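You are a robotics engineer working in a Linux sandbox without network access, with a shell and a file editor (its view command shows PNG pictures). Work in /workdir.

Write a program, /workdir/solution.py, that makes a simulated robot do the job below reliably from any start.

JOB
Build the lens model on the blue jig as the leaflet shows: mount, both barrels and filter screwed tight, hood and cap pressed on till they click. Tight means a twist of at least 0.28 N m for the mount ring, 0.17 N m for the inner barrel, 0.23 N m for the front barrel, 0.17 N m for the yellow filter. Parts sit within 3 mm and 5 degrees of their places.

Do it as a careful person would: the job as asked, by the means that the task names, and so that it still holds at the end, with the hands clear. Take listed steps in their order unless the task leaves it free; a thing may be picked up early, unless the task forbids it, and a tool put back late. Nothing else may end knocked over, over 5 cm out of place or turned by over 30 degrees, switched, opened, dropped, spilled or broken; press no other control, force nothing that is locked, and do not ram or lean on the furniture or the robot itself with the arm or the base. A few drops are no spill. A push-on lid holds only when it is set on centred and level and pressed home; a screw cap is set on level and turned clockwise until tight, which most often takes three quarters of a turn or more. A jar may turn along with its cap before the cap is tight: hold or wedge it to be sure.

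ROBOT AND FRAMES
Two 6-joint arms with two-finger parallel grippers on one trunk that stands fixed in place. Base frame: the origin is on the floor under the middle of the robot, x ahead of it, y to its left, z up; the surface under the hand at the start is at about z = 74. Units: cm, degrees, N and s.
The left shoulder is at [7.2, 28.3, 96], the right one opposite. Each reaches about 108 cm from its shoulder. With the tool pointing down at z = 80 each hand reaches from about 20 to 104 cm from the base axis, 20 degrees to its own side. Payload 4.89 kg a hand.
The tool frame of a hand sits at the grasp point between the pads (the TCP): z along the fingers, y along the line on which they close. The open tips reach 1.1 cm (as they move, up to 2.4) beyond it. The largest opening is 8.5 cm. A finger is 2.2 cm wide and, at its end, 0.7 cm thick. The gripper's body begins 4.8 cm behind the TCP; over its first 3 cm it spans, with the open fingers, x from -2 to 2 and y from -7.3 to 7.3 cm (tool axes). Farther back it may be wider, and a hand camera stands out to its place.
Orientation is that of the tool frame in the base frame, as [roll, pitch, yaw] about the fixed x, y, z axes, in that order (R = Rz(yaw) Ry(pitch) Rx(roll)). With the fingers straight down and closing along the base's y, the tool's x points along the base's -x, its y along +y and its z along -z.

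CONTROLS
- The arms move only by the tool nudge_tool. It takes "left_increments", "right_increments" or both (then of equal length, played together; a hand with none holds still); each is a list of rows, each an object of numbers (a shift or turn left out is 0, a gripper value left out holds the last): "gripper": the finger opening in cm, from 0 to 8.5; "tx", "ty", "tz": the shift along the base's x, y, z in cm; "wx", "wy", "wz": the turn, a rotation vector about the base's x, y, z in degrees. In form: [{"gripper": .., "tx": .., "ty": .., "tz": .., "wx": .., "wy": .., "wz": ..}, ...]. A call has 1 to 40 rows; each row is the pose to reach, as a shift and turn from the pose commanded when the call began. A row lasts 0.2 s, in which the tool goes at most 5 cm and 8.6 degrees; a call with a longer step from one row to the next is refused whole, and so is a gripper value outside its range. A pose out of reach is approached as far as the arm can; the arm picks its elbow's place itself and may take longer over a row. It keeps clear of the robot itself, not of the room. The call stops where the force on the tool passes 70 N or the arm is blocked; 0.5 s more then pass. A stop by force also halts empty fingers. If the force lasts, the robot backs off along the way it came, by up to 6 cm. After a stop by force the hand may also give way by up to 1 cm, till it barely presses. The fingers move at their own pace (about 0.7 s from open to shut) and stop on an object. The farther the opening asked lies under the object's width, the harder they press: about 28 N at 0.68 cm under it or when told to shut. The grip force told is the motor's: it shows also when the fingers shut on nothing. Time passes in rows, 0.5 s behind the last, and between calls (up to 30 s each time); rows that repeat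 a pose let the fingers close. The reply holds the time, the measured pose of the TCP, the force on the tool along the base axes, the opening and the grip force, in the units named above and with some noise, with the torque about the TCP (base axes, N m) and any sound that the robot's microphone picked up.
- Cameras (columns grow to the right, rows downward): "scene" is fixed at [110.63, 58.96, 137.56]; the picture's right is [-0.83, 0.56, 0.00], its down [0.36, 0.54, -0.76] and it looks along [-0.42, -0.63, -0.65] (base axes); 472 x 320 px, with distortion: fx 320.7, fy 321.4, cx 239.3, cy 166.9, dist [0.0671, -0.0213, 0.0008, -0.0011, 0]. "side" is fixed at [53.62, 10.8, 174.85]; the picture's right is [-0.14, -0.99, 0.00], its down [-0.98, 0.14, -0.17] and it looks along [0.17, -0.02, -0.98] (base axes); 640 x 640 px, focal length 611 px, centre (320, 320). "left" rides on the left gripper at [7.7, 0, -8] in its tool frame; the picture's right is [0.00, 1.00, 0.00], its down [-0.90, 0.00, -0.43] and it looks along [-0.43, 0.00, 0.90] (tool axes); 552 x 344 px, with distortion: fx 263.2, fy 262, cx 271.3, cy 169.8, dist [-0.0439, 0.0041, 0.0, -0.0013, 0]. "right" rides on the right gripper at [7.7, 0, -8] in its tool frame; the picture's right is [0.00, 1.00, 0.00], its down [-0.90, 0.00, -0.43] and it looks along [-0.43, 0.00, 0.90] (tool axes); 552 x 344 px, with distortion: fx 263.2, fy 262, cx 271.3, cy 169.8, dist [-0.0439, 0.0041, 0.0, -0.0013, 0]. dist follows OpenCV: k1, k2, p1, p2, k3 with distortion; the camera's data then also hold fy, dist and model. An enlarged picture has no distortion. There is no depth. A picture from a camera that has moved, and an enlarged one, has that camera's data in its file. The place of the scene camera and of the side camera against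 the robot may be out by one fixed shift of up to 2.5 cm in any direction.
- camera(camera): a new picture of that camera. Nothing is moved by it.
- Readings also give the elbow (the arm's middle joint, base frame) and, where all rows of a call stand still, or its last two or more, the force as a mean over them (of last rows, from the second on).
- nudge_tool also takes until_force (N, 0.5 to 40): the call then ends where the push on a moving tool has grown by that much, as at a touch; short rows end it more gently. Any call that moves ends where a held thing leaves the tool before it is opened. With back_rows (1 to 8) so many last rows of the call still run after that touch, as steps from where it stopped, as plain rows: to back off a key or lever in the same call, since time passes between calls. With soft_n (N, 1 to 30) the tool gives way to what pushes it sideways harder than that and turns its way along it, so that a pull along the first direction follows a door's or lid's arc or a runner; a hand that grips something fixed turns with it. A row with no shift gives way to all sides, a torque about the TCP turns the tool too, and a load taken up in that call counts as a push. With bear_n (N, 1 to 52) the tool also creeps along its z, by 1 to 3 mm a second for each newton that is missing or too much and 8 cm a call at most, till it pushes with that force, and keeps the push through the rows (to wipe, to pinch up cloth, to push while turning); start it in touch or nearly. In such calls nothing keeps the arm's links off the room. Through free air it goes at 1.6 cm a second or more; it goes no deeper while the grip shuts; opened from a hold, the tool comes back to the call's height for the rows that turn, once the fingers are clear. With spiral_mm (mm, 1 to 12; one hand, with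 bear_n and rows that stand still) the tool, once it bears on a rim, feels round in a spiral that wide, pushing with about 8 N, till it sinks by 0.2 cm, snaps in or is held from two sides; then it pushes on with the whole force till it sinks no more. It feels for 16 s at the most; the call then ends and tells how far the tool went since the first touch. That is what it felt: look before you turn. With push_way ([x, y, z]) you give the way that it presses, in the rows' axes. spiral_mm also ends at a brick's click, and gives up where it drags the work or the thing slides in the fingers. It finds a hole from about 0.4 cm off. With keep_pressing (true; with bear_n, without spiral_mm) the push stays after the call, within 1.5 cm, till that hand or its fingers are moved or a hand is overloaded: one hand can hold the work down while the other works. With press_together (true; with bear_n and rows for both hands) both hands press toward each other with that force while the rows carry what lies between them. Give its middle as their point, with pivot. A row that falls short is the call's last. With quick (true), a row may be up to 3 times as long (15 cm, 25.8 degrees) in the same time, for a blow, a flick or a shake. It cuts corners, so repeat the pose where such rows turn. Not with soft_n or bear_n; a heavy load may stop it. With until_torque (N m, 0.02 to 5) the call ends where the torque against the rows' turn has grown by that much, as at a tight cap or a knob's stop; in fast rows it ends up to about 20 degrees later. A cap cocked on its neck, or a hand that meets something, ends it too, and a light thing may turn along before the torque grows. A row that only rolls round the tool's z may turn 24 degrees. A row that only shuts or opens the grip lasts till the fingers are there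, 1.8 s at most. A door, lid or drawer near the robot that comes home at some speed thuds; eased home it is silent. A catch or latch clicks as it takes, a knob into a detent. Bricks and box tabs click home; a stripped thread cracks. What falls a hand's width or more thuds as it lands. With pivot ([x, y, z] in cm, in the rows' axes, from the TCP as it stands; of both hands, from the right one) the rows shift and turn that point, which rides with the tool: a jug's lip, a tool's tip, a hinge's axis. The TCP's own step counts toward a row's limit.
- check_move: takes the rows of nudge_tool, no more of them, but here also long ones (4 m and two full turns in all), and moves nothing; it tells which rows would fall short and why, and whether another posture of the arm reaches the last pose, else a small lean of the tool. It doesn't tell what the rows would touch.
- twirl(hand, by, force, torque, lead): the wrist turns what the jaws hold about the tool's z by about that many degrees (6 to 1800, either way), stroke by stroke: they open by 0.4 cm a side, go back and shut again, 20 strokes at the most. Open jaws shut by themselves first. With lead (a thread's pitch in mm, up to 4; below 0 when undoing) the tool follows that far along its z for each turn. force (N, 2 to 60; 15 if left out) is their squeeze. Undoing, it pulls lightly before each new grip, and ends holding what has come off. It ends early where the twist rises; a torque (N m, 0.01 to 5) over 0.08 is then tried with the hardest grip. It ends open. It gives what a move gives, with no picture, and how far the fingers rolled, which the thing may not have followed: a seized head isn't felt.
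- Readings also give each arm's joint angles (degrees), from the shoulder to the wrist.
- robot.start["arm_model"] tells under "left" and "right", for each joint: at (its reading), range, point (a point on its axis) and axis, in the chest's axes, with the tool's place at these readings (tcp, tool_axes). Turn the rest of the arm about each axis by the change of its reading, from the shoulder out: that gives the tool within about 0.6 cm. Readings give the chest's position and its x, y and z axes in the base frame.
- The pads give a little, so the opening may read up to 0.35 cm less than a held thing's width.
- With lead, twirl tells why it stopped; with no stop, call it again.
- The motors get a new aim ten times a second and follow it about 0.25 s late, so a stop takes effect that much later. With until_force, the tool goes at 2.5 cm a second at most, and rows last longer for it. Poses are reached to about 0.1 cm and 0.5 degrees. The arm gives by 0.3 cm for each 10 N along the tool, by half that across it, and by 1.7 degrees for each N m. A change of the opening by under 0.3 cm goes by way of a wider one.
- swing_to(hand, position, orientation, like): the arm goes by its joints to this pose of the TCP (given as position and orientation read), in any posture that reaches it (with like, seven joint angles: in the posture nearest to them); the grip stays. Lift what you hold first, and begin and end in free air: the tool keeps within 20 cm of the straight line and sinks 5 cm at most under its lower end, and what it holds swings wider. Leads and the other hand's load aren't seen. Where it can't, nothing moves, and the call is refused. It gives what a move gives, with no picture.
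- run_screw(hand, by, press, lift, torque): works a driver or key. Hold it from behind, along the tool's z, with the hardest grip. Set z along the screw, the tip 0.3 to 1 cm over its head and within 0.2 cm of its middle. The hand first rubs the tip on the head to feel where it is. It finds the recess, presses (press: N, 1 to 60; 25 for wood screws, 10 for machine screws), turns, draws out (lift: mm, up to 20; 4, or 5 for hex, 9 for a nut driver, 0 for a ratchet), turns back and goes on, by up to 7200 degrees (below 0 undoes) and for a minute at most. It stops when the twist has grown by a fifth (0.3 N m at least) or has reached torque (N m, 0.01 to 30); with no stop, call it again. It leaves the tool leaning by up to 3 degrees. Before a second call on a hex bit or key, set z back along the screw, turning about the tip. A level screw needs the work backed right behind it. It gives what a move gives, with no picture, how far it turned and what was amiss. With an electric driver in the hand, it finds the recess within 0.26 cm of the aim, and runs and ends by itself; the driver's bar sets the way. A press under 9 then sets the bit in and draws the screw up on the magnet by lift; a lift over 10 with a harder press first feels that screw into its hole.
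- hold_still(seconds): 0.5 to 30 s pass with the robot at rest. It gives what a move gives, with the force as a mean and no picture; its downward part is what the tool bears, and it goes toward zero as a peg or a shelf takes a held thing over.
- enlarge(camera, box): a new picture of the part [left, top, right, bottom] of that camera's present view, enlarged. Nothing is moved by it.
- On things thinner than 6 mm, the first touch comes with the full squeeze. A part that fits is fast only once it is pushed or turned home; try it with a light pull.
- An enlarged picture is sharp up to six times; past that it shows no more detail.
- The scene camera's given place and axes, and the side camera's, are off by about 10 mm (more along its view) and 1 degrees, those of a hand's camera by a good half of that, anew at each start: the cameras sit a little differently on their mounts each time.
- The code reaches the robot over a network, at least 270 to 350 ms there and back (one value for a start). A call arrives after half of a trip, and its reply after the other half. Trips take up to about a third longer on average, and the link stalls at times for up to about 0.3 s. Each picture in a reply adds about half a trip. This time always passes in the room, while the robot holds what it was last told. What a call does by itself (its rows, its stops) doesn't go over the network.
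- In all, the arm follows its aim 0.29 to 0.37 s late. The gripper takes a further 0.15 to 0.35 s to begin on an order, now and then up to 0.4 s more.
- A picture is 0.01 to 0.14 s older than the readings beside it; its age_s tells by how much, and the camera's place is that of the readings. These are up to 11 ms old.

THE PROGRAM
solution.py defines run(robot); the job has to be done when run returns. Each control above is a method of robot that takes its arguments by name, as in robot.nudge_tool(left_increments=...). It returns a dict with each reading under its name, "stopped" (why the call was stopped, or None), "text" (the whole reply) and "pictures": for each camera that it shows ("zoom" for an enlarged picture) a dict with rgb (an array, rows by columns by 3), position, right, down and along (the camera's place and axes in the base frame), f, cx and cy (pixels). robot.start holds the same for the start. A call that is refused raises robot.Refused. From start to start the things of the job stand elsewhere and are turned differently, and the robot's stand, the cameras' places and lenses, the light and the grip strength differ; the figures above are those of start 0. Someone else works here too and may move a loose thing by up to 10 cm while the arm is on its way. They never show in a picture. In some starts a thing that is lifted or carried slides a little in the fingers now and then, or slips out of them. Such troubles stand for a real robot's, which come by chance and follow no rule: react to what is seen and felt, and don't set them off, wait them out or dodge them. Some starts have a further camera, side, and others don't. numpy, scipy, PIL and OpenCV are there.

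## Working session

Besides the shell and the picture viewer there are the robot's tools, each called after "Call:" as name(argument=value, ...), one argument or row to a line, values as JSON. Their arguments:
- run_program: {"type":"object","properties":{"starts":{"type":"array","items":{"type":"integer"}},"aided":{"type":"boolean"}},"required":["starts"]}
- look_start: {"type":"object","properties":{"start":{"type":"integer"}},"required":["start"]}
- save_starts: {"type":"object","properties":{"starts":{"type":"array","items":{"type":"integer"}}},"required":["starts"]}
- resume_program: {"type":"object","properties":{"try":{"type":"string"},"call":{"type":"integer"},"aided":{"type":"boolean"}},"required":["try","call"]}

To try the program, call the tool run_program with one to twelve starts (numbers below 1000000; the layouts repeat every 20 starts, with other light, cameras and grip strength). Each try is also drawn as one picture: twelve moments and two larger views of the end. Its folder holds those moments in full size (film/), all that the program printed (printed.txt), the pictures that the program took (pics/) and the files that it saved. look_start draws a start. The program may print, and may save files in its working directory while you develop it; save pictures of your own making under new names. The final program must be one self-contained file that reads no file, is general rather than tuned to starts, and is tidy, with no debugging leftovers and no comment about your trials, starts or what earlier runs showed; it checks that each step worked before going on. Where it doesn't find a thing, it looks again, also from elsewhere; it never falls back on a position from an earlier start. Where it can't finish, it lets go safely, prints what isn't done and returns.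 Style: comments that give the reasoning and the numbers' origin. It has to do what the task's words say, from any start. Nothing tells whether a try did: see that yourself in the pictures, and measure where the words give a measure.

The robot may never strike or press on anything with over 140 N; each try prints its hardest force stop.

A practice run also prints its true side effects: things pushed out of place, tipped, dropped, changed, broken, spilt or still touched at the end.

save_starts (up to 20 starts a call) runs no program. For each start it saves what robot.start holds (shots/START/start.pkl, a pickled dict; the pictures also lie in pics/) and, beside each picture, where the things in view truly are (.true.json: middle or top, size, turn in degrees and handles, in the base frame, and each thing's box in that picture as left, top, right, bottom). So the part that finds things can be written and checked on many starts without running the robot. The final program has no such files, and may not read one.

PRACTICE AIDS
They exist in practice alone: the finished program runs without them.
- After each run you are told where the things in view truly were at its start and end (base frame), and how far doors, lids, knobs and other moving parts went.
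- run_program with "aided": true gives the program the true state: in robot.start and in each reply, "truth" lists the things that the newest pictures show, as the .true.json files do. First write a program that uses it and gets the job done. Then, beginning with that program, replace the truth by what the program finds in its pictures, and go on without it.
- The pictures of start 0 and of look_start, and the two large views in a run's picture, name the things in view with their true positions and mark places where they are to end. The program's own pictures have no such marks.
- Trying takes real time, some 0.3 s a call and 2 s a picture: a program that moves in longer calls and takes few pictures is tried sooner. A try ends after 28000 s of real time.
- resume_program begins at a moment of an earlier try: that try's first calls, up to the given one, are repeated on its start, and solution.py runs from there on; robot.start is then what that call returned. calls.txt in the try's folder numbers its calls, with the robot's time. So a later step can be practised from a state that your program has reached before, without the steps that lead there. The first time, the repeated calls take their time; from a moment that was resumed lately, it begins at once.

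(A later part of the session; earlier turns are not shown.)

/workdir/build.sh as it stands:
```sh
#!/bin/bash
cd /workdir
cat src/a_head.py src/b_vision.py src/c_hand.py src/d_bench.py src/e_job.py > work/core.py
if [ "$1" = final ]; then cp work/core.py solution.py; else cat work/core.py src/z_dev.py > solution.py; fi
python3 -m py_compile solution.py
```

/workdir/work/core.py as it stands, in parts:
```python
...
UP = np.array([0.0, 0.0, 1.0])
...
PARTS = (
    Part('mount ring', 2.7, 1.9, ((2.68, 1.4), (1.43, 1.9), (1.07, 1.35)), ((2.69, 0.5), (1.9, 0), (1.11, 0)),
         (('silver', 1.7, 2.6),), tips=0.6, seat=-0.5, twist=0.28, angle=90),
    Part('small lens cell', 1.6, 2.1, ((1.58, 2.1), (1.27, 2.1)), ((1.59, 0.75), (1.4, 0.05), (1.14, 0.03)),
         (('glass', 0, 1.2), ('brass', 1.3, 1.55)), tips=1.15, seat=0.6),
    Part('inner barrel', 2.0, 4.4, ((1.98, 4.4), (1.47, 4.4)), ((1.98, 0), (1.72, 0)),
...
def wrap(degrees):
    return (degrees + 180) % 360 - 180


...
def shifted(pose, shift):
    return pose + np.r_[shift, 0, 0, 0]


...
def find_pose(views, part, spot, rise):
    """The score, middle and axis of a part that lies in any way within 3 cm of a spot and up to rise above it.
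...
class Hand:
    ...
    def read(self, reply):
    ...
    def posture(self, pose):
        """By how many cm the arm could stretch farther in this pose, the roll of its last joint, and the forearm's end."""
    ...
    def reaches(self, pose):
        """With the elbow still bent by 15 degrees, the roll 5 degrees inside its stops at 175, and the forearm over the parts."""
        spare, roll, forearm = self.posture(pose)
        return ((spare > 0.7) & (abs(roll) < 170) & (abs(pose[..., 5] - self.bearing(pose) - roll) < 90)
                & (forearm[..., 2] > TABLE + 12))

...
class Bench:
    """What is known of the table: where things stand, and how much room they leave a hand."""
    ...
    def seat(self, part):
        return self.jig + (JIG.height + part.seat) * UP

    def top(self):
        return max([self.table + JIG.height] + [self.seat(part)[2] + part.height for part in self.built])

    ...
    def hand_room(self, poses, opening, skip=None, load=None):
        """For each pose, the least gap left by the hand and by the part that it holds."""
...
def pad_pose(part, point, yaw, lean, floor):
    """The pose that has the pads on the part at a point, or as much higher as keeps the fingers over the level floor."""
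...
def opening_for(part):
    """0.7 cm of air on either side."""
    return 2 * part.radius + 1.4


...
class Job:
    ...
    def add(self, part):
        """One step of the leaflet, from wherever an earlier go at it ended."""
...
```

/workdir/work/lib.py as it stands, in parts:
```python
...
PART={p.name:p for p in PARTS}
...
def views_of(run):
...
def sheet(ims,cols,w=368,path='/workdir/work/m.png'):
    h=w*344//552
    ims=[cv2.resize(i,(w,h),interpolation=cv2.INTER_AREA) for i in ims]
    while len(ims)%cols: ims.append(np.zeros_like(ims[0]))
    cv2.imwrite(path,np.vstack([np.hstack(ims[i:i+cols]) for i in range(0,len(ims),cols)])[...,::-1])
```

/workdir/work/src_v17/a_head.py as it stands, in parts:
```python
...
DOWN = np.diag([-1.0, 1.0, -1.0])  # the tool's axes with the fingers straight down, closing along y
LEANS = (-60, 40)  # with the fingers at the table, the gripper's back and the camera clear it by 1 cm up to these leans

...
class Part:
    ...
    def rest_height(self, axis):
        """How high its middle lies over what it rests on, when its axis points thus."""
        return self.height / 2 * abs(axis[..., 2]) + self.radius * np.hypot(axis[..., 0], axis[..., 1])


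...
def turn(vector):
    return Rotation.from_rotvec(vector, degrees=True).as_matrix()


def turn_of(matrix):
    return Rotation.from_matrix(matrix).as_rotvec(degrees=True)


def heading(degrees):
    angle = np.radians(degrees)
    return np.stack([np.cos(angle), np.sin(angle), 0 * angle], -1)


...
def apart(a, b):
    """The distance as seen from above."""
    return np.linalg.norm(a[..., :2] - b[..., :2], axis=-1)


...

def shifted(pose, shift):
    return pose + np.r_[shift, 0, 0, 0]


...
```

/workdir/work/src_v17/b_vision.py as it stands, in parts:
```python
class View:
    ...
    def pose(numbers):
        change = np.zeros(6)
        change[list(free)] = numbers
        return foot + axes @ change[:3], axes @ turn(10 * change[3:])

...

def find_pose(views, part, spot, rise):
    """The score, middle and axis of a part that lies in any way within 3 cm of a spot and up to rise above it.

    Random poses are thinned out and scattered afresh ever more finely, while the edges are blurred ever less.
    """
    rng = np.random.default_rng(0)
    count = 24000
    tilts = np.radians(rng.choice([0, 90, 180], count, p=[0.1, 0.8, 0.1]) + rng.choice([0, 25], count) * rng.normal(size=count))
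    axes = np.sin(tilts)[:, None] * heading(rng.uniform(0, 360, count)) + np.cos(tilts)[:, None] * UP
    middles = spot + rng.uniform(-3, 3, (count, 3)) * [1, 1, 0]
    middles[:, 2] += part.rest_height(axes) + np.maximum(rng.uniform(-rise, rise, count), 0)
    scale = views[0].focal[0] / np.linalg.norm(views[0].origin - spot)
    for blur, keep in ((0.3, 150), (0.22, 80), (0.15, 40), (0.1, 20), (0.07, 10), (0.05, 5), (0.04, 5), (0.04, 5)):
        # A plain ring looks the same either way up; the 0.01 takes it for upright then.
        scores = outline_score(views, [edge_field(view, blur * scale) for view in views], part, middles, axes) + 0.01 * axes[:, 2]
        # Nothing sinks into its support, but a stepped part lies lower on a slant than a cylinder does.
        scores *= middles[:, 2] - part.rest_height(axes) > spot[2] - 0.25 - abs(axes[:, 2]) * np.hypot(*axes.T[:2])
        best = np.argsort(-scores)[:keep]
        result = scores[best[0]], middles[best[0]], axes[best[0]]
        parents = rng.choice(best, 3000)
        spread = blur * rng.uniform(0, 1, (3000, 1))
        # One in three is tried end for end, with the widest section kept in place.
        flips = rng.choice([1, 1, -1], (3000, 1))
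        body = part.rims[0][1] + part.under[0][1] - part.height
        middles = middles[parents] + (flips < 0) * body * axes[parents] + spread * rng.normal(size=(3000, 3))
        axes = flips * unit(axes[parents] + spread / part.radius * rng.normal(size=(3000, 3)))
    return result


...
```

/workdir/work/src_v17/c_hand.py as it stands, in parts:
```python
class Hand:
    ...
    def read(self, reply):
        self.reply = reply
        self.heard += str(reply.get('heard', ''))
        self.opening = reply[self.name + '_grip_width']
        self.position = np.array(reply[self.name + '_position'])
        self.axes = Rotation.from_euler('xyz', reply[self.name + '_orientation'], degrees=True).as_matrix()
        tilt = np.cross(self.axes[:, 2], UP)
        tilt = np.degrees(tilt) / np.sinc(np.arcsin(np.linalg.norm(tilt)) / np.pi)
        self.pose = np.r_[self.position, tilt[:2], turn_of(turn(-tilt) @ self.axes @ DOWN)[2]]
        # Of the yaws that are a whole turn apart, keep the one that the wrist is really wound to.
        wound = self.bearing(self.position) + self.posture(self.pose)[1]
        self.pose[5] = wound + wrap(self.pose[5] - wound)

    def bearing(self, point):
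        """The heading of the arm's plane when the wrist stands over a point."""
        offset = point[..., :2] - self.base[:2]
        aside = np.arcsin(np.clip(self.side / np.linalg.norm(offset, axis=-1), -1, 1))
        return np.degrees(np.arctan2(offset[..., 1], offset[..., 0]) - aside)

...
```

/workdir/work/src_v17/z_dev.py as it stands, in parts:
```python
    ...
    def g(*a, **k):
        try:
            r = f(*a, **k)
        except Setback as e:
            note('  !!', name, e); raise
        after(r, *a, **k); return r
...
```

```bash
cd /workdir; for s in 23 28 31 42; do echo == $s; grep -h -E "POSE|DROP|!!" runs/018_start$s/log.txt | cut -c1-200 | head -40; done
```

```text
== 23
[ 201.4   253] DROP small lens cell 0.1 call 74
[ 201.4   253]   !! set_on DROPPED small lens cell 0.1
[ 263.5   331] POSE small lens cell 4 spot [35.4  30.8  73.99] score 0.22 [35.25 31.02 75.25] tilt 61 ('true', [78.0, 10.0, 77.6], [76.5, 78.6], 0)
[ 293.7   359] POSE small lens cell 4 spot [81.6   7.1  73.99] score 0.19 [78.62  5.5  75.69] tilt 80 ('true', [78.0, 10.0, 77.6], [76.5, 78.6], 0)
[ 321.9   384] POSE small lens cell 4 spot [35.1  43.7  73.99] score 0.14 [36.11 46.7  75.55] tilt 92 ('true', [78.0, 10.0, 77.6], [76.5, 78.6], 0)
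[ 353.8   410] POSE small lens cell 4 spot [78.07 10.   76.49] score 0.37 [78.08  9.99 77.83] tilt 170 ('true', [78.0, 10.0, 77.6], [76.5, 78.6], 0)
[ 374.2   423]   !! search the small lens cell does not come along
[ 454.2   515] POSE small lens cell 4 spot [77.52 24.14 73.99] score 0.33 [77.59 24.03 75.63] tilt 91 ('true', [77.5, 24.0, 75.6], [73.6, 77.6], 90)
[ 551.1   607] POSE small lens cell 4 spot [77.88 24.32 73.99] score 0.43 [78.08 24.35 74.99] tilt 1 ('true', [78.0, 24.4, 75.1], [74.0, 76.1], 0)
[ 818.8   807] DROP iris unit 0.8 call 279
[ 818.8   807]   !! set_on DROPPED iris unit 0.8
[ 871.6   851] POSE iris unit 4 spot [35.4  30.8  73.99] score 0.25 [35.54 31.23 75.29] tilt 61 ('true', [78.1, 10.2, 81.9], [80.0, 83.8], 31)
[ 898.7   873] POSE iris unit 4 spot [35.4  36.2  73.99] score 0.18 [35.36 38.86 75.33] tilt 58 ('true', [78.1, 10.2, 81.9], [80.0, 83.8], 31)
[ 926.7   895] POSE iris unit 4 spot [35.1  41.6  73.99] score 0.15 [32.89 41.85 75.58] tilt 90 ('true', [78.1, 10.2, 81.9], [80.0, 83.8], 31)
[ 956.2   917] POSE iris unit 4 spot [78.07 10.   80.69] score 0.38 [78.11 10.22 81.76] tilt 24 ('true', [78.1, 10.2, 81.9], [80.0, 83.8], 31)
[1037.2   982] POSE iris unit 4 spot [80.94 -4.12 73.99] score 0.43 [81.11 -4.08 74.84] tilt 1 ('true', [81.0, -4.0, 74.8], [74.0, 75.6], 0)
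[1132.2  1057] DROP front barrel 0.5 call 402
[1132.2  1057]   !! set_on DROPPED front barrel 0.5
[1186.4  1108] POSE front barrel 4 spot [63.3  17.3  73.99] score 0.33 [62.75 16.81 76.55] tilt 89 ('true', [62.7, 16.8, 76.5], [73.8, 79.2], 90)
[1273.3  1178] POSE front barrel 4 spot [64.38 15.5  73.99] score 0.48 [64.56 15.66 75.71] tilt 0 ('true', [64.5, 15.6, 75.7], [74.0, 77.5], 0)
[1424.0  1361] DROP yellow filter 0.3 call 486
[1424.0  1361]   !! set_on DROPPED yellow filter 0.3
[1469.1  1404] POSE yellow filter 4 spot [ 34.8  -28.3   73.99] score 0.24 [ 35.22 -29.58  76.07] tilt 61 ('true', [78.2, 10.0, 84.6], [83.7, 85.6], 7)
[1498.2  1431] POSE yellow filter 4 spot [ 34.8  -40.3   73.99] score 0.13 [ 31.8  -42.74  77.63] tilt 51 ('true', [78.2, 10.0, 84.6], [83.7, 85.6], 7)
[1525.3  1455] POSE yellow filter 4 spot [35.1  57.8  73.99] score 0.12 [36.47 55.1  76.72] tilt 89 ('true', [78.2, 10.0, 84.6], [83.7, 85.6], 7)
[1557.0  1481] POSE yellow filter 4 spot [78.07 10.   83.89] score 0.47 [78.31 10.06 84.59] tilt 7 ('true', [78.2, 10.0, 84.6], [83.7, 85.6], 7)
[1640.0  1551] POSE yellow filter 4 spot [64.38 11.   73.99] score 0.45 [64.58 11.02 74.56] tilt 0 ('true', [64.5, 11.0, 74.6], [74.0, 75.2], 0)
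== 28
[ 427.5   472] DROP aperture ring 0.5 call 138
[ 427.5   472]   !! set_on DROPPED aperture ring 0.5
[ 486.1   534] POSE aperture ring 4 spot [72.    1.7  74.02] score 0.19 [69.43  1.46 76.67] tilt 71 ('true', [68.6, 5.3, 81.4], [79.4, 83.4], 28)
[ 514.1   559] POSE aperture ring 4 spot [67.99  5.05 79.72] score 0.43 [68.55  5.35 81.42] tilt 28 ('true', [68.6, 5.3, 81.4], [79.4, 83.4], 28)
[ 596.8   624] POSE aperture ring 4 spot [74.64 -8.62 74.02] score 0.45 [74.94 -8.45 74.45] tilt 0 ('true', [74.9, -8.5, 74.5], [74.0, 75.0], 0)
[ 710.8   695] DROP front barrel 1.3 call 256
[ 710.8   695]   !! set_on DROPPED front barrel 1.3
[ 760.3   738] POSE front barrel 4 spot [42.42 25.22 74.02] score 0.42 [42.51 24.3  76.59] tilt 89 ('true', [42.5, 24.3, 76.5], [73.1, 79.9], 90)
[ 846.4   798] POSE front barrel 4 spot [43.5  22.88 74.02] score 0.45 [43.65 23.05 75.78] tilt 0 ('true', [43.6, 23.0, 75.7], [74.0, 77.5], 0)
[ 986.0   950] DROP yellow filter 0.1 call 339
[ 986.0   950]   !! set_on DROPPED yellow filter 0.1
[1035.9   990] POSE yellow filter 4 spot [64.5   0.8  74.02] score 0.15 [66.45  0.37 77.02] tilt 99 ('true', [68.0, 5.0, 84.6], [84.0, 85.2], 0)
[1064.1  1013] POSE yellow filter 4 spot [67.99  5.05 83.92] score 0.48 [67.98  5.05 84.62] tilt 0 ('true', [68.0, 5.0, 84.6], [84.0, 85.2], 0)
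[1192.9  1157] DROP hood cap 0.8 call 403
[1192.9  1157]   !! set_on DROPPED hood cap 0.8
[1241.5  1194] POSE hood cap 4 spot [67.99  5.05 87.02] score 0.20 [68.09  4.88 87.46] tilt 179 ('true', [68.3, 4.8, 88.3], [85.1, 91.5], 60)
[1288.7  1226] POSE hood cap 4 spot [111.9  -52.    74.02] score 0.10 [111.88 -51.13  76.75] tilt 83 ('true', [68.3, 4.8, 88.3], [85.1, 91.5], 60)
[1327.7  1252] POSE hood cap 4 spot [67.99  5.05 87.02] score 0.20 [68.12  4.89 87.51] tilt 179 ('true', [68.3, 4.8, 88.3], [85.1, 91.5], 60)
[1412.1  1311] POSE hood cap 4 spot [64.8   0.8  74.02] score 0.11 [66.76  0.05 76.71] tilt 84 ('true', [68.3, 4.8, 88.3], [85.1, 91.5], 60)
[1439.3  1331] POSE hood cap 4 spot [67.99  5.05 87.02] score 0.21 [68.13  4.88 87.48] tilt 179 ('true', [68.3, 4.8, 88.3], [85.1, 91.5], 60)
[1500.2  1377] POSE hood cap 4 spot [67.99  5.05 87.02] score 0.20 [68.1   4.88 87.52] tilt 179 ('true', [68.3, 4.8, 88.3], [85.1, 91.5], 60)
== 31
[ 152.5   219] DROP mount ring 0.3 call 54
[ 152.5   219]   !! set_on DROPPED mount ring 0.3
[ 223.8   312] POSE mount ring 4 spot [82.93  4.95 75.4 ] score 0.39 [82.89  4.94 76.43] tilt 2 ('true', [83.0, 5.0, 76.4], [75.4, 77.3], 0)
[ 278.7   364] DROP small lens cell 0.1 call 92
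[ 278.7   364]   !! set_on DROPPED small lens cell 0.1
[ 346.4   438] POSE small lens cell 4 spot [85.8  8.9 74. ] score 0.19 [85.55  9.01 75.42] tilt 74 ('true', [83.0, 5.1, 77.6], [76.5, 78.6], 0)
[ 376.7   473] POSE small lens cell 4 spot [101.4 -41.5  74. ] score 0.01 [101.54 -43.78  75.27] tilt 0 ('true', [83.0, 5.1, 77.6], [76.5, 78.6], 0)
[ 407.9   507] POSE small lens cell 4 spot [86.1  1.1 74. ] score 0.19 [82.86  0.95 75.38] tilt 76 ('true', [83.0, 5.1, 77.6], [76.5, 78.6], 0)
[ 437.5   537] POSE small lens cell 4 spot [82.93  4.95 76.5 ] score 0.46 [82.94  4.96 77.54] tilt 1 ('true', [83.0, 5.1, 77.6], [76.5, 78.6], 0)
[ 639.6   689] DROP focus ring 1.3 call 200
[ 639.6   689]   !! set_on DROPPED focus ring 1.3
[ 693.4   750] POSE focus ring 4 spot [86.88 -4.3  74.  ] score 0.35 [87.12 -4.19 74.87] tilt 0 ('true', [87.2, -4.2, 74.9], [74.0, 75.8], 180)
[1052.3  1070] DROP yellow filter 0.8 call 347
[1052.3  1070]   !! set_on DROPPED yellow filter 0.8
[1115.2  1126] POSE yellow filter 4 spot [78.6  1.7 74. ] score 0.19 [77.77  4.69 75.99] tilt 60 ('true', [83.3, 5.6, 84.7], [83.2, 86.2], 15)
[1144.2  1150] POSE yellow filter 4 spot [82.93  4.95 83.9 ] score 0.41 [83.23  5.51 84.68] tilt 15 ('true', [83.3, 5.6, 84.7], [83.2, 86.2], 15)
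[1227.9  1220] POSE yellow filter 4 spot [68.7   5.06 74.  ] score 0.42 [68.98  5.03 74.54] tilt 0 ('true', [69.1, 5.1, 74.6], [74.0, 75.2], 0)
== 42
[ 359.6   412] DROP scale ring 0.5 call 118
[ 359.6   412]   !! set_on DROPPED scale ring 0.5
[ 417.6   485] POSE scale ring 4 spot [73.74 18.56 73.99] score 0.46 [73.79 18.63 74.49] tilt 1 ('true', [73.9, 18.7, 74.5], [74.0, 75.0], 180)
[ 514.1   551] DROP aperture ring 0.5 call 180
[ 514.1   551]   !! set_on DROPPED aperture ring 0.5
[ 582.4   615] POSE aperture ring 4 spot [69.6   5.6  73.99] score 0.12 [70.39  7.34 75.41] tilt 23 ('true', [72.9, 10.7, 81.3], [79.3, 83.3], 29)
[ 610.5   636] POSE aperture ring 4 spot [102.6  -40.3   73.99] score 0.03 [105.   -37.26  78.96] tilt 69 ('true', [72.9, 10.7, 81.3], [79.3, 83.3], 29)
[ 638.9   655] POSE aperture ring 4 spot [72.93  9.96 79.69] score 0.44 [72.88 10.66 81.34] tilt 30 ('true', [72.9, 10.7, 81.3], [79.3, 83.3], 29)
[ 725.1   729] POSE aperture ring 4 spot [58.26  4.88 73.99] score 0.45 [58.42  4.88 74.5 ] tilt 1 ('true', [58.5, 4.9, 74.5], [74.0, 75.0], 0)
[ 778.3   766] DROP iris unit 1.3 call 281
[ 778.3   766]   !! set_on DROPPED iris unit 1.3
[ 841.8   821] POSE iris unit 4 spot [69.9   5.9  73.99] score 0.18 [73.38  5.7  75.45] tilt 106 ('true', [74.0, 10.6, 82.1], [81.3, 82.9], 0)
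[ 869.8   841] POSE iris unit 4 spot [102.   -39.4   73.99] score 0.01 [102.14 -41.68  75.01] tilt 0 ('true', [74.0, 10.6, 82.1], [81.3, 82.9], 0)
[ 898.3   863] POSE iris unit 4 spot [72.93  9.96 80.69] score 0.43 [73.97 10.61 82.18] tilt 0 ('true', [74.0, 10.6, 82.1], [81.3, 82.9], 0)
[ 984.0   937] POSE iris unit 4 spot [83.82 18.38 73.99] score 0.42 [83.93 18.38 74.84] tilt 1 ('true', [84.0, 18.4, 74.8], [74.0, 75.6], 0)
[1040.1   977] DROP large lens cell 0.3 call 386
[1040.1   977]   !! set_on DROPPED large lens cell 0.3
[1104.1  1036] POSE large lens cell 4 spot [69.6   5.9  73.99] score 0.17 [71.95  5.29 75.99] tilt 72 ('true', [73.0, 10.0, 82.7], [81.9, 83.5], 0)
[1133.6  1065] POSE large lens cell 4 spot [102.   -38.8   73.99] score 0.01 [102.48 -37.67  76.04] tilt 0 ('true', [73.0, 10.0, 82.7], [81.9, 83.5], 0)
[1164.0  1090] POSE large lens cell 4 spot [72.93  9.96 81.89] score 0.47 [72.93  9.94 82.72] tilt 1 ('true', [73.0, 10.0, 82.7], [81.9, 83.5], 0)
```

```bash
cd /workdir && for s in 10 29 34 40; do echo == $s; grep -h -E "POSE|DROP|!!" runs/018_start$s/log.txt | cut -c1-190 | head -19; done
```

```text
== 10
[ 151.5   220] DROP mount ring 0.5 call 56
[ 151.5   220]   !! set_on DROPPED mount ring 0.5
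[ 215.2   305] POSE mount ring 4 spot [67.95  9.94 75.4 ] score 0.39 [67.96  9.96 76.43] tilt 1 ('true', [68.0, 10.0, 76.4], [75.4, 77.3], 0)
[ 541.9   610] DROP large lens cell 1.3 call 193
[ 541.9   610]   !! set_on DROPPED large lens cell 1.3
[ 596.1   657] POSE large lens cell 4 spot [51.24 10.82 74.  ] score 0.48 [51.3  11.05 75.46] tilt 155 ('true', [51.3, 11.1, 75.4], [73.6, 77.2], 156)
[ 681.8   725] POSE large lens cell 4 spot [56.46 19.64 74.  ] score 0.46 [56.49 19.69 74.82] tilt 1 ('true', [56.5, 19.7, 74.8], [74.0, 75.6], 0)
[ 875.0   921] DROP yellow filter 0.8 call 295
[ 875.0   921]   !! set_on DROPPED yellow filter 0.8
[ 927.1   965] POSE yellow filter 4 spot [64.5  5.3 74. ] score 0.14 [67.24  5.03 76.24] tilt 75 ('true', [68.6, 10.1, 84.7], [83.5, 85.9], 14)
[ 982.4  1004] POSE yellow filter 4 spot [63.  12.5 74. ] score 0.16 [62.97 10.78 77.1 ] tilt 79 ('true', [68.6, 10.1, 84.7], [83.5, 85.9], 14)
[1010.8  1027] POSE yellow filter 4 spot [67.95  9.94 83.9 ] score 0.43 [68.55 10.06 84.68] tilt 15 ('true', [68.6, 10.1, 84.7], [83.5, 85.9], 14)
[1092.0  1104] POSE yellow filter 4 spot [76.26 21.44 74.  ] score 0.44 [76.45 21.49 74.58] tilt 0 ('true', [76.5, 21.5, 74.6], [74.0, 75.2], 0)
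[1231.9  1255] DROP hood cap 0.3 call 418
[1231.9  1255]   !! set_on DROPPED hood cap 0.3
[1278.1  1292] POSE hood cap 4 spot [64.5  5.  74. ] score 0.14 [66.75  5.31 76.62] tilt 77 ('true', [68.4, 9.5, 87.9], [86.1, 89.7], 18)
[1305.3  1314] POSE hood cap 4 spot [67.95  9.94 87.  ] score 0.34 [68.37  9.43 87.96] tilt 18 ('true', [68.4, 9.5, 87.9], [86.1, 89.7], 18)
[1381.5  1379] POSE hood cap 3 spot [77.7   2.18 74.  ] score 0.33 [77.49  1.26 77.28] tilt 15 ('true', [77.5, 1.3, 77.3], [75.6, 78.9], 15)
[1409.8  1403] POSE hood cap 4 spot [64.8  5.  74. ] score 0.15 [64.54  7.32 76.74] tilt 71 ('true', [77.5, 1.3, 77.3], [75.6, 78.9], 15)
== 29
[ 405.1   443] DROP focus ring 0.8 call 126
[ 405.1   443]   !! set_on DROPPED focus ring 0.8
[ 464.1   514] POSE focus ring 4 spot [80.94  9.02 74.01] score 0.35 [81.01  9.07 74.87] tilt 1 ('true', [81.0, 9.1, 74.9], [74.0, 75.8], 180)
[ 559.3   577] DROP iris unit 0.5 call 188
[ 559.3   577]   !! set_on DROPPED iris unit 0.5
[ 618.3   627] POSE iris unit 4 spot [76.2   5.9  74.01] score 0.15 [73.17  5.49 75.39] tilt 106 ('true', [73.2, 10.0, 81.9], [80.5, 83.3], 22)
[ 646.2   645] POSE iris unit 4 spot [69.9   5.6  74.01] score 0.15 [71.85  5.37 75.82] tilt 108 ('true', [73.2, 10.0, 81.9], [80.5, 83.3], 22)
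[ 680.1   667] POSE iris unit 4 spot [72.97  9.9  80.71] score 0.44 [73.14  9.91 81.95] tilt 23 ('true', [73.2, 10.0, 81.9], [80.5, 83.3], 22)
[ 765.9   733] POSE iris unit 4 spot [66.   -2.5  74.01] score 0.45 [66.04 -2.49 74.86] tilt 1 ('true', [66.1, -2.4, 74.8], [74.0, 75.6], 0)
[ 825.5   769] DROP large lens cell 0.1 call 287
[ 825.5   769]   !! set_on DROPPED large lens cell 0.1
[ 887.6   821] POSE large lens cell 3 spot [76.2   6.2  74.01] score 0.25 [77.26  9.61 75.6 ] tilt 80 ('true', [73.0, 9.9, 82.7], [81.9, 83.5], 0)
[ 917.2   842] POSE large lens cell 4 spot [69.9   5.6  74.01] score 0.21 [72.86  5.36 75.82] tilt 77 ('true', [73.0, 9.9, 82.7], [81.9, 83.5], 0)
[ 946.3   863] POSE large lens cell 4 spot [72.97  9.9  81.91] score 0.46 [72.92  9.85 82.76] tilt 0 ('true', [73.0, 9.9, 82.7], [81.9, 83.5], 0)
[1257.9  1216] DROP hood cap 1.3 call 395
[1257.9  1216]   !! set_on DROPPED hood cap 1.3
[1330.5  1264] POSE hood cap 4 spot [72.97  9.9  87.01] score 0.33 [72.31 10.11 87.93] tilt 17 ('true', [72.3, 10.2, 87.9], [86.2, 89.6], 18)
[1411.8  1331] POSE hood cap 4 spot [64.92  0.56 74.01] score 0.33 [64.05  0.28 77.25] tilt 13 ('true', [64.1, 0.4, 77.3], [75.9, 78.6], 13)
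[1447.2  1358] POSE hood cap 4 spot [72.97  9.9  87.01] score 0.08 [74.09  8.74 89.72] tilt 56 ('true', [64.1, 0.4, 77.3], [75.9, 78.6], 13)
== 34
[ 143.1   224]   !! set_on the right hand did not get through (stopped in row 8 (right hand): the held thing left the tool; the commanded pose is now the measured one)
[ 234.9   333] POSE mount ring 4 spot [100.8  -40.    74.01] score 0.03 [103.69 -37.23  78.35] tilt 33 ('true', [73.0, 5.0, 76.4], [75.4, 77.3], 0)
[ 266.9   366] POSE mount ring 4 spot [73.    4.91 75.41] score 0.39 [72.95  4.9  76.45] tilt 2 ('true', [73.0, 5.0, 76.4], [75.4, 77.3], 0)
[ 462.4   562] DROP scale ring 0.1 call 142
[ 462.4   562]   !! set_on DROPPED scale ring 0.1
[ 545.5   640] POSE scale ring 4 spot [100.2  -40.    74.01] score 0.03 [103.28 -36.98  77.42] tilt 32 ('true', [73.0, 4.9, 77.4], [76.9, 77.9], 0)
[ 574.5   661] POSE scale ring 4 spot [73.    4.91 76.91] score 0.30 [73.    4.81 77.35] tilt 2 ('true', [73.0, 4.9, 77.4], [76.9, 77.9], 0)
[ 832.6   901] DROP yellow filter 0.8 call 272
[ 832.6   901]   !! set_on DROPPED yellow filter 0.8
[ 902.2   963] POSE yellow filter 4 spot [101.4  -40.9   74.01] score 0.02 [104.45 -37.96  78.16] tilt 73 ('true', [73.4, 4.6, 84.7], [83.5, 85.9], 14)
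[ 932.0   988] POSE yellow filter 4 spot [73.    4.91 83.91] score 0.43 [73.4   4.49 84.67] tilt 14 ('true', [73.4, 4.6, 84.7], [83.5, 85.9], 14)
[ 948.9  1001]   !! search the yellow filter does not come along
[1014.5  1061] POSE yellow filter 4 spot [65.64 18.38 74.01] score 0.43 [65.83 18.51 74.55] tilt 0 ('true', [65.8, 18.6, 74.6], [74.0, 75.2], 0)
[1133.3  1208] DROP lens hood 0.3 call 376
[1133.3  1208]   !! set_on DROPPED lens hood 0.3
[1200.9  1260] POSE lens hood 4 spot [101.1  -40.3   74.01] score 0.03 [104.21 -42.94  79.  ] tilt 40 ('true', [-43.5, 183.1, 2.9], [-0.2, 5.9], 90)
[1231.2  1284] POSE lens hood 4 spot [73.    4.91 84.61] score 0.09 [73.84  4.67 87.31] tilt 100 ('true', [-43.5, 183.1, 2.9], [-0.2, 5.9], 90)
[1282.1  1329] POSE lens hood 4 spot [ 30.   -32.2   74.01] score 0.14 [ 27.49 -30.83  79.  ] tilt 90 ('true', [-43.5, 183.1, 2.9], [-0.2, 5.9], 90)
[1313.5  1356] POSE lens hood 4 spot [30.   12.2  74.01] score 0.11 [30.95 13.36 78.37] tilt 94 ('true', [-43.5, 183.1, 2.9], [-0.2, 5.9], 90)
== 40
[ 207.3   251] DROP small lens cell 0.8 call 75
[ 207.3   251]   !! set_on DROPPED small lens cell 0.8
[ 271.6   325] POSE small lens cell 4 spot [35.7 29.3 74. ] score 0.19 [36.23 28.25 76.23] tilt 67 ('true', [78.0, 5.0, 78.1], [75.9, 80.2], 43)
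[ 299.5   356] POSE small lens cell 4 spot [35.7 38.6 74. ] score 0.15 [36.15 39.6  75.54] tilt 90 ('true', [78.0, 5.0, 78.1], [75.9, 80.2], 43)
[ 328.2   386] POSE small lens cell 4 spot [35.7 47.6 74. ] score 0.13 [38.06 47.26 75.38] tilt 91 ('true', [78.0, 5.0, 78.1], [75.9, 80.2], 43)
[ 360.4   417] POSE small lens cell 4 spot [78.03  4.91 76.5 ] score 0.33 [78.15  4.75 77.96] tilt 140 ('true', [78.0, 5.0, 78.1], [75.9, 80.2], 43)
[ 459.9   517] POSE small lens cell 4 spot [84.3 20.9 74. ] score 0.35 [84.48 21.04 75.65] tilt 91 ('true', [84.5, 21.1, 75.6], [73.9, 77.2], 90)
[ 563.2   618] POSE small lens cell 4 spot [84.   25.76 74.  ] score 0.45 [84.08 25.85 75.  ] tilt 1 ('true', [84.1, 25.9, 75.1], [74.0, 76.1], 0)
[ 613.8   652] DROP inner barrel 0.8 call 215
[ 613.8   652]   !! set_on DROPPED inner barrel 0.8
[ 669.7   702] POSE inner barrel 4 spot [ 35.22 -10.24  74.  ] score 0.12 [34.94 -8.93 75.82] tilt 87 ('true', [90.8, 4.3, 76.0], [73.4, 78.6], 90)
[ 700.6   732] POSE inner barrel 4 spot [90.9  3.8 74. ] score 0.40 [90.83  4.21 76.06] tilt 90 ('true', [90.8, 4.3, 76.0], [73.4, 78.6], 90)
[ 798.5   817] POSE inner barrel 4 spot [85.8  18.74 74.  ] score 0.40 [85.95 18.82 76.14] tilt 0 ('true', [85.9, 18.9, 76.2], [74.0, 78.4], 0)
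[1086.2  1072]   !! set_on the right hand did not get through (stopped in row 2 (right hand): the held thing left the tool; the commanded pose is now the measured one)
[1135.5  1126] POSE front barrel 4 spot [96. -7. 74.] score 0.32 [96.99 -6.64 76.53] tilt 89 ('true', [97.0, -6.6, 76.5], [73.3, 79.8], 90)
[1163.9  1153] POSE front barrel 4 spot [34.8 -7.6 74. ] score 0.13 [ 34.64 -10.05  76.53] tilt 77 ('true', [97.0, -6.6, 76.5], [73.3, 79.8], 90)
[1197.4  1180] POSE front barrel 4 spot [34.8  1.4 74. ] score 0.14 [34.74 -1.7  76.56] tilt 79 ('true', [97.0, -6.6, 76.5], [73.3, 79.8], 90)
[1225.5  1204] POSE front barrel 4 spot [78.03  4.91 80.7 ] score 0.20 [78.11  4.86 82.22] tilt 1 ('true', [97.0, -6.6, 76.5], [73.3, 79.8], 90)
[1225.5  1204]   !! search the front barrel has fallen out of reach
```

```bash
cd /workdir && ./build.sh final && grep -B3 -A6 "out of reach)" runs/018_start34/log.txt | cut -c1-200 | head -30; grep -h "^\[.*leaflet" runs/018_start40/log.txt; cat work/reach.py | head -30; ls shots | head -30; grep -n "front barrel 4 spot \[96" -B6 runs/018_start40/log.txt | head -12 | cut -c1-200
```

```text
[1313.5  1349]    picture 149 look_round
[1313.5  1356] POSE lens hood 4 spot [30.   12.2  74.01] score 0.11 [30.95 13.36 78.37] tilt 94 ('true', [-43.5, 183.1, 2.9], [-0.2, 5.9], 90)
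[1328.4  1365]    picture 150 look_round
[1331.9  1367]   !! search the left hand did not get through (out of reach)
[1331.9  1367] ===== lens hood
[1335.2  1370]    picture 151 survey
[1338.3  1373]    picture 152 survey
[1341.2  1375]    picture 153 survey
[1348.1  1380]    picture 154 survey
[1351.0  1383]    picture 155 survey
--
[1479.5  1498]    picture 177 look_round
[1479.5  1504] POSE lens hood 4 spot [ 30.   -32.2   74.01] score 0.16 [ 28.4  -34.05  77.1 ] tilt 59 ('true', [-43.5, 183.1, 2.9], [-0.2, 5.9], 90)
[1495.9  1514]    picture 178 look_round
[1499.2  1516]   !! search the left hand did not get through (out of reach)
[1499.2  1516] ===== lens hood
[1502.4  1519]    picture 179 survey
[1505.5  1521]    picture 180 survey
[1508.4  1523]    picture 181 survey
[1515.4  1527]    picture 182 survey
[1518.3  1529]    picture 183 survey
--
[1647.4  1637]    picture 205 look_round
[1647.4  1643] POSE lens hood 4 spot [ 30.   -31.9   74.01] score 0.16 [ 28.79 -33.99  77.33] tilt 65 ('true', [-43.5, 183.1, 2.9], [-0.2, 5.9], 90)
[1663.4  1651]    picture 206 look_round
[1666.7  1653]   !! search the left hand did not get through (out of reach)
[1666.7  1653] ===== lens hood
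[1669.8  1656]    picture 207 survey
[1672.7  1658]    picture 208 survey
[1675.6  1660]    picture 209 survey
[  23.0    20] leaflet (array([99.6,  5. , 74. ]), np.float64(5.0), np.float32(0.4873315))
[  99.0    85] leaflet (array([99. ,  4.1, 74. ]), np.float64(5.0), np.float32(0.6038827))
import json,glob,numpy as np,pickle,cv2
def back(p,uv,z):
    K=np.array([[p['f'],0,p['cx']],[0,p.get('fy',p['f']),p['cy']],[0,0,1]])
    xy=cv2.undistortPoints(np.array(uv,float).reshape(-1,1,2),K,np.array(p.get('dist',[0]*5),float)).reshape(-1,2)
    d=xy[:,:1]*p['right']+xy[:,1:]*p['down']+p['along']
    return p['position']+d*((z-p['position'][2])/d[:,2:])
for i in range(20):
    d={}
    for f in glob.glob(f'shots/{i}/pics/*.true.json'):
        for t in json.load(open(f))['things']: d[t['name']]=t
    s=pickle.load(open(f'shots/{i}/start.pkl','rb'))
    p=s['pictures']['scene']
    tt=json.load(open(f'shots/{i}/pics/000_scene.true.json'))['things']
    off=np.median([np.array(t['centre'])-back(p,[(t['box'][0]+t['box'][2])/2,(t['box'][1]+t['box'][3])/2],t['centre'][2])[0] for t in tt],0)
    im=p['rgb'].astype(int)
    m=((im[...,2]>im[...,0]+25)&(im[...,2]>im[...,1]+10)).astype(np.uint8)
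    n,lab,st,c=cv2.connectedComponentsWithStats(cv2.morphologyEx(m,cv2.MORPH_CLOSE,np.ones((7,7),np.uint8)))
    mid=np.mean([t['centre'] for t in d.values()],0)
    best=min([k for k in range(1,n) if st[k,4]>300],key=lambda k:np.linalg.norm(back(p,c[k],74.7)[0]-mid))
    J=back(p,c[best],74.7)[0]+off
    B=np.array([[6,42],[6,-42]])
    far={n:np.linalg.norm(B-np.array(t['centre'][:2]),axis=1) for n,t in d.items()}
    print(i,'jig',J[:2].round(1),np.linalg.norm(B-J[:2],axis=1).round(1),'nearest part',min(np.linalg.norm(np.array(t['centre'][:2])-J[:2]) for t in d.values()).round(1),[(n,d[n]['centre'][:2],v.round(0).tolist()) for n,v in far.items() if v.min()>90], s['arm_model']['left']['point'][0],s['chest position'])
0
1
10
11
12
13
14
15
16
17
18
19
2
3
4
5
6
7
8
9
312-[1111.4  1103] parts yello 56.8,-8.1 lens  74.3,39.4 hood  66.5,4.9 missing ['front barrel']
313-[1111.4  1103] strays [array([96., -7.]), array([34.8, -7.6]), array([34.8,  1.4])]
314-[1123.5  1109]    picture 128 look_round
315-[1127.5  1112]    picture 129 look_round
316-[1131.5  1115]    picture 130 look_round
317-[1135.5  1118]    picture 131 look_round
318:[1135.5  1126] POSE front barrel 4 spot [96. -7. 74.] score 0.32 [96.99 -6.64 76.53] tilt 89 ('true', [97.0, -6.6, 76.5], [73.3, 79.8], 90)
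--
342-[1255.7  1230] parts yello 56.8,-8.1 lens  74.3,39.4 hood  66.5,4.9 missing ['front barrel']
343-[1255.7  1230] strays [array([96. , -7.3]), array([34.8, -8.2]), array([34.8,  3.5])]
344-[1267.2  1236]    picture 150 look_round
345-[1271.3  1239]    picture 151 look_round
```

```bash
cd /workdir && cat > work/t9.py <<'E'
__name__='x'
exec(open('/workdir/work/lib.py').read())
V=views_of('018_start40'); g=V[128:132]; part=PART['front barrel']
d=g[0].d
b=Bench(); b.jig=d['jig']; b.table=d['jig'][2]; b.leaflet=d['leaflet']; b.built=list(PARTS[:d['built']]); b.feet={PART[n]:f for n,f in d['feet'].items()}
s,m,a=find_pose(g,part,np.array([96,-7,74.]),2.0); print(s,m,a,b.leaflet)
class R: start=pickle.load(open('/workdir/shots/0/start.pkl','rb'))
j=Job(R); j.bench=b
way=np.degrees(np.arctan2(a[1],a[0])); print(way)
for h in j.hands:
  for yaw in (way,way-180):
    for lean in range(-60,41,10):
        p=pad_pose(part,m,wrap(yaw),lean,74.25)
        print(h.name,round(yaw),lean,h.reaches(p),h.reaches(shifted(p,7*UP)),[round(float(x),1) for x in h.posture(p)[:2]],round(float(h.posture(shifted(p,7*UP))[0]),1),b.hand_room(p[None],opening_for(part))) if h.name=='right' else 0
sheet([v.picture['rgb'] for v in g],2,552)
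E
python3 work/t9.py
```

```text
0.3435425656442047 [96.98 -6.64 76.55] [ 0.67 -0.74  0.01] (array([99. ,  4.1, 74. ]), np.float64(5.0))
-47.92804448816053
right -48 -60 False False [-18.1, -31.6] -18.4 [-3.55]
right -48 -50 False False [-15.5, -39.5] -16.0 [-2.67]
right -48 -40 False False [-13.1, -45.9] -13.7 [-1.6]
right -48 -30 False False [-10.9, -51.1] -11.6 [-0.63]
right -48 -20 False False [-8.8, -55.3] -9.6 [0.]
right -48 -10 False False [-6.9, -58.6] -7.7 [0.41]
right -48 0 False False [-5.2, -61.3] -5.9 [0.47]
right -48 10 False False [-3.6, -63.3] -4.3 [0.54]
right -48 20 False False [-2.3, -64.6] -2.9 [0.61]
right -48 30 False False [-1.4, -65.3] -1.7 [0.68]
right -48 40 False False [-0.8, -65.0] -0.8 [0.76]
right -228 -60 False False [-1.1, 120.3] -0.5 [-0.78]
right -228 -50 False False [-0.6, 116.5] -0.4 [0.78]
right -228 -40 False False [-0.8, 115.0] -0.8 [0.76]
right -228 -30 False False [-1.4, 114.7] -1.7 [0.68]
right -228 -20 False False [-2.3, 115.4] -2.9 [0.61]
right -228 -10 False False [-3.6, 116.7] -4.3 [0.54]
right -228 0 False False [-5.2, 118.7] -5.9 [0.47]
right -228 10 False False [-6.9, 121.4] -7.7 [0.41]
right -228 20 False False [-8.8, 124.7] -9.6 [-0.95]
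right -228 30 False False [-10.9, 128.9] -11.6 [-2.51]
right -228 40 False False [-13.1, 134.1] -13.7 [-2.44]
```

View /workdir/work/m.png

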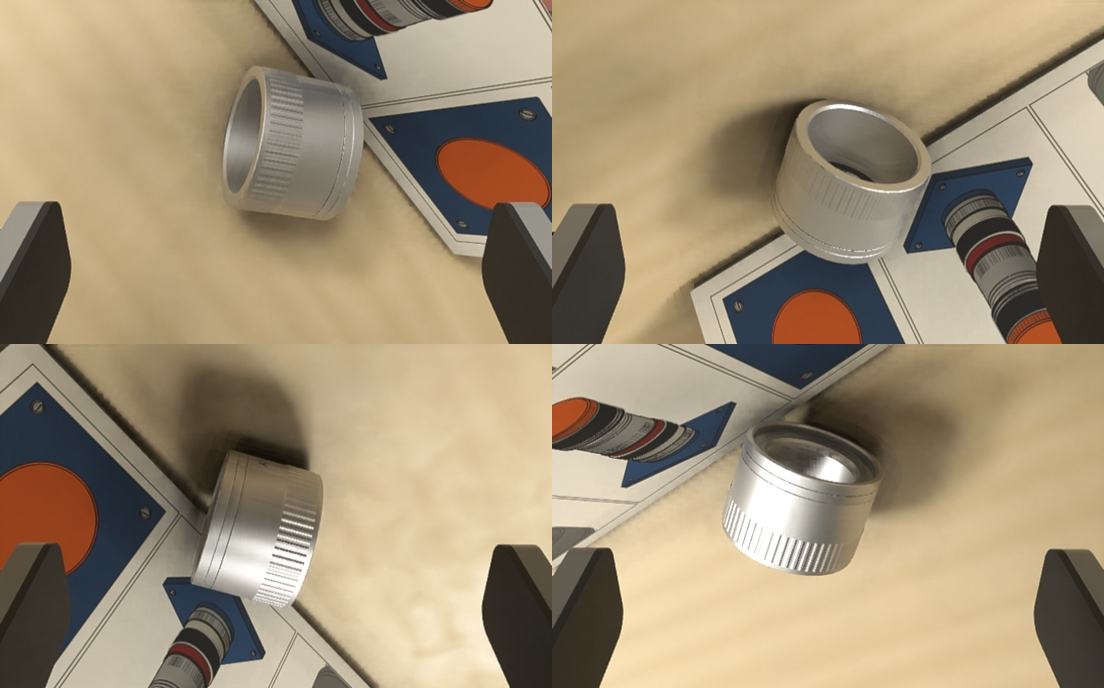

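```bash
cd /workdir && python3 - <<'E'
p='src/a_head.py'; s=open(p).read()
s=s.replace('''def shifted(pose, shift):''','''def pose_of(position, axes):
    tilt = np.cross(axes[:, 2], UP)
    tilt = np.degrees(tilt) / np.sinc(np.arcsin(np.linalg.norm(tilt)) / np.pi)
    return np.r_[position, tilt[:2], turn_of(turn(-tilt) @ axes @ DOWN)[2]]


def shifted(pose, shift):''')
s=s.replace('''LEANS = (-60, 40)''','''AIR = 1.4  # the fingers open by this much more than a part's width
LEANS = (-60, 40)''')
open(p,'w').write(s)

p='src/c_hand.py'; s=open(p).read()
old=s[s.index("        tilt = np.cross(self.axes[:, 2], UP)"):s.index("    def bearing(")]
new='''        self.pose = self.wind(pose_of(self.position, self.axes))

    def wind(self, pose):
        """Of the poses whose yaws are whole turns apart, the one that the wrist can really be wound to."""
        yaw = self.bearing(pose) + self.posture(pose)[1]
        return np.r_[pose[:5], yaw + wrap(pose[5] - yaw)]

'''
s=s.replace(old,new)
open(p,'w').write(s)

p='src/b_vision.py'; s=open(p).read()
old=s[s.index("def find_pose("):s.index("    scale = views[0].focal[0]")]
new='''def find_pose(views, part, spot, rise, hollow):
    """The score, middle and axis of a part that lies in any way within 3 cm of a spot and up to rise above it.

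    Random poses are thinned out and scattered afresh ever more finely, while the edges are blurred ever less.
    """
    def lowest(axes):
        """The middle's least height: on a slant, a part can dip into a hollow support, but not into a flat one."""
        return spot[2] + np.minimum(part.rest_height(axes), part.height / 2 if hollow else np.inf)

    rng = np.random.default_rng(0)
    count = 24000
    shares = (0.6, 0.3, 0.1) if hollow else (0.1, 0.8, 0.1)
    tilts = np.radians(rng.choice([0, 90, 180], count, p=shares) + rng.choice([0, 25], count) * rng.normal(size=count))
    axes = np.sin(tilts)[:, None] * heading(rng.uniform(0, 360, count)) + np.cos(tilts)[:, None] * UP
    middles = spot + rng.uniform(-3, 3, (count, 3))
    middles[:, 2] = lowest(axes) + np.maximum(rng.uniform(-rise, rise, count), 0)
'''
s=s.replace(old,new)
s=s.replace('''        # Nothing sinks into its support, but a stepped part lies lower on a slant than a cylinder does.
        scores *= middles[:, 2] - part.rest_height(axes) > spot[2] - 0.25 - abs(axes[:, 2]) * np.hypot(*axes.T[:2])''','''        # A stepped part lies up to 0.5 cm lower on a slant than a cylinder does.
        scores *= middles[:, 2] > lowest(axes) - 0.25 - abs(axes[:, 2]) * np.hypot(*axes.T[:2])''')
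open(p,'w').write(s)
E
./build.sh final
cat > work/t10.py <<'E'
__name__='x'
exec(open('/workdir/work/lib.py').read())
TN={'focus ring':'ribbed focus ring'}
def groups(run):
    V=views_of(run); out=[]; cur=[]
    for v in V:
        if v.d['caller'][:2]==['look_round','examine']:
            if cur and np.linalg.norm(cur[-1].d['args'][0]-v.d['args'][0])>1e-6 or (cur and v.index!=cur[-1].index+1): out.append(cur); cur=[]
            cur.append(v)
    if cur: out.append(cur)
    return out
def bench_of(d):
    b=Bench(); b.jig=d['jig']; b.table=d['jig'][2]; b.leaflet=d['leaflet']; b.built=list(PARTS[:d['built']]); b.feet={PART[n]:f for n,f in d['feet'].items()}
    return b
if __name__=='x' and len(sys.argv)>1 and sys.argv[0].endswith('t10.py'):
  for run in sys.argv[1:]:
    seen=set()
    for g in groups(run):
        d=g[0].d; b=bench_of(d); p=g[0].part
        if apart(d['args'][0],b.jig)>0.01: continue
        t={}
        for v in g: t.update(v.d['truth'])
        t=t.get(TN.get(p.name,p.name))
        key=(p.name,t and apart(np.array(t['centre']),b.jig)<3)
        if key in seen: continue
        seen.add(key)
        spot=b.seat(p); rise=b.top()-spot[2]+p.radius/2
        s,m,a=find_pose(g,p,spot,rise,True)
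        print(run[4:],g[0].index,p.name,f'score {s:.2f} tilt {np.degrees(np.arccos(a[2])):.0f}',t and (t['tilt'],m-t['centre']),flush=True)
E
(python3 work/t10.py 018_start23 018_start28 018_start31 018_start40 > /tmp/a.txt &  python3 work/t10.py 018_start10 018_start29 018_start34 018_start42 > /tmp/b.txt; wait); cat /tmp/a.txt /tmp/b.txt
```

```text
start23 42 small lens cell score 0.37 tilt 170 (0, array([ 0.08, -0.01,  0.22]))
start23 108 iris unit score 0.38 tilt 23 (31, array([ 0.  ,  0.02, -0.14]))
start23 176 yellow filter score 0.47 tilt 6 (7, array([ 0.11,  0.06, -0.01]))
start28 50 aperture ring score 0.27 tilt 20 (28, array([-0.14, -0.07, -0.41]))
start28 114 yellow filter score 0.48 tilt 0 (0, array([-0.01,  0.05,  0.02]))
start28 130 hood cap score 0.23 tilt 174 (60, array([-0.35,  0.26, -0.94]))
start31 26 mount ring score 0.39 tilt 2 (0, array([-0.11, -0.06,  0.03]))
start31 50 small lens cell score 0.46 tilt 1 (0, array([-0.06, -0.14, -0.06]))
start31 116 yellow filter score 0.41 tilt 16 (15, array([-0.08, -0.09, -0.02]))
start40 42 small lens cell score 0.33 tilt 140 (43, array([ 0.15, -0.25, -0.13]))
start40 140 front barrel score 0.21 tilt 6 (90, array([-18.98,  11.5 ,   5.62]))
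start10 26 mount ring score 0.39 tilt 0 (0, array([-0.05, -0.04,  0.03]))
start10 105 yellow filter score 0.43 tilt 15 (14, array([-0.05, -0.03, -0.03]))
start10 139 hood cap score 0.35 tilt 20 (18, array([-0.01, -0.07,  0.02]))
start10 156 hood cap score 0.12 tilt 119 (15, array([-10.13,   8.78,   9.68]))
start29 71 iris unit score 0.44 tilt 23 (22, array([-0.07, -0.08,  0.04]))
start29 105 large lens cell score 0.46 tilt 0 (0, array([-0.07, -0.05,  0.05]))
start29 132 hood cap score 0.34 tilt 18 (18, array([ 0.01, -0.08,  0.  ]))
start29 147 hood cap score 0.12 tilt 118 (13, array([9.48, 9.31, 9.7 ]))
start34 33 mount ring score 0.39 tilt 2 (0, array([-0.05, -0.1 ,  0.05]))
start34 60 scale ring score 0.30 tilt 2 (0, array([ 0.  , -0.09, -0.06]))
start34 99 yellow filter score 0.43 tilt 14 (14, array([-0.  , -0.11, -0.03]))
start34 132 lens hood score 0.11 tilt 146 (90, array([ 116.92, -178.12,   82.48]))
start42 70 aperture ring score 0.44 tilt 30 (29, array([-0.03, -0.04,  0.03]))
start42 106 iris unit score 0.43 tilt 0 (0, array([-0.04,  0.01,  0.08]))
start42 143 large lens cell score 0.47 tilt 1 (0, array([-0.07, -0.06,  0.02]))
```

```bash
cd /workdir && cat > work/t11.py <<'E'
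__name__='x'
exec(open('/workdir/work/t10.py').read())
ims=[]
for run,k in (('018_start23',42),('018_start28',50),('018_start28',130),('018_start40',42)):
    V=views_of(run); ims+=[v.picture['rgb'] for v in V[k:k+4]]
sheet(ims,4,400)
E
python3 work/t11.py
```

```text
(no output)
```

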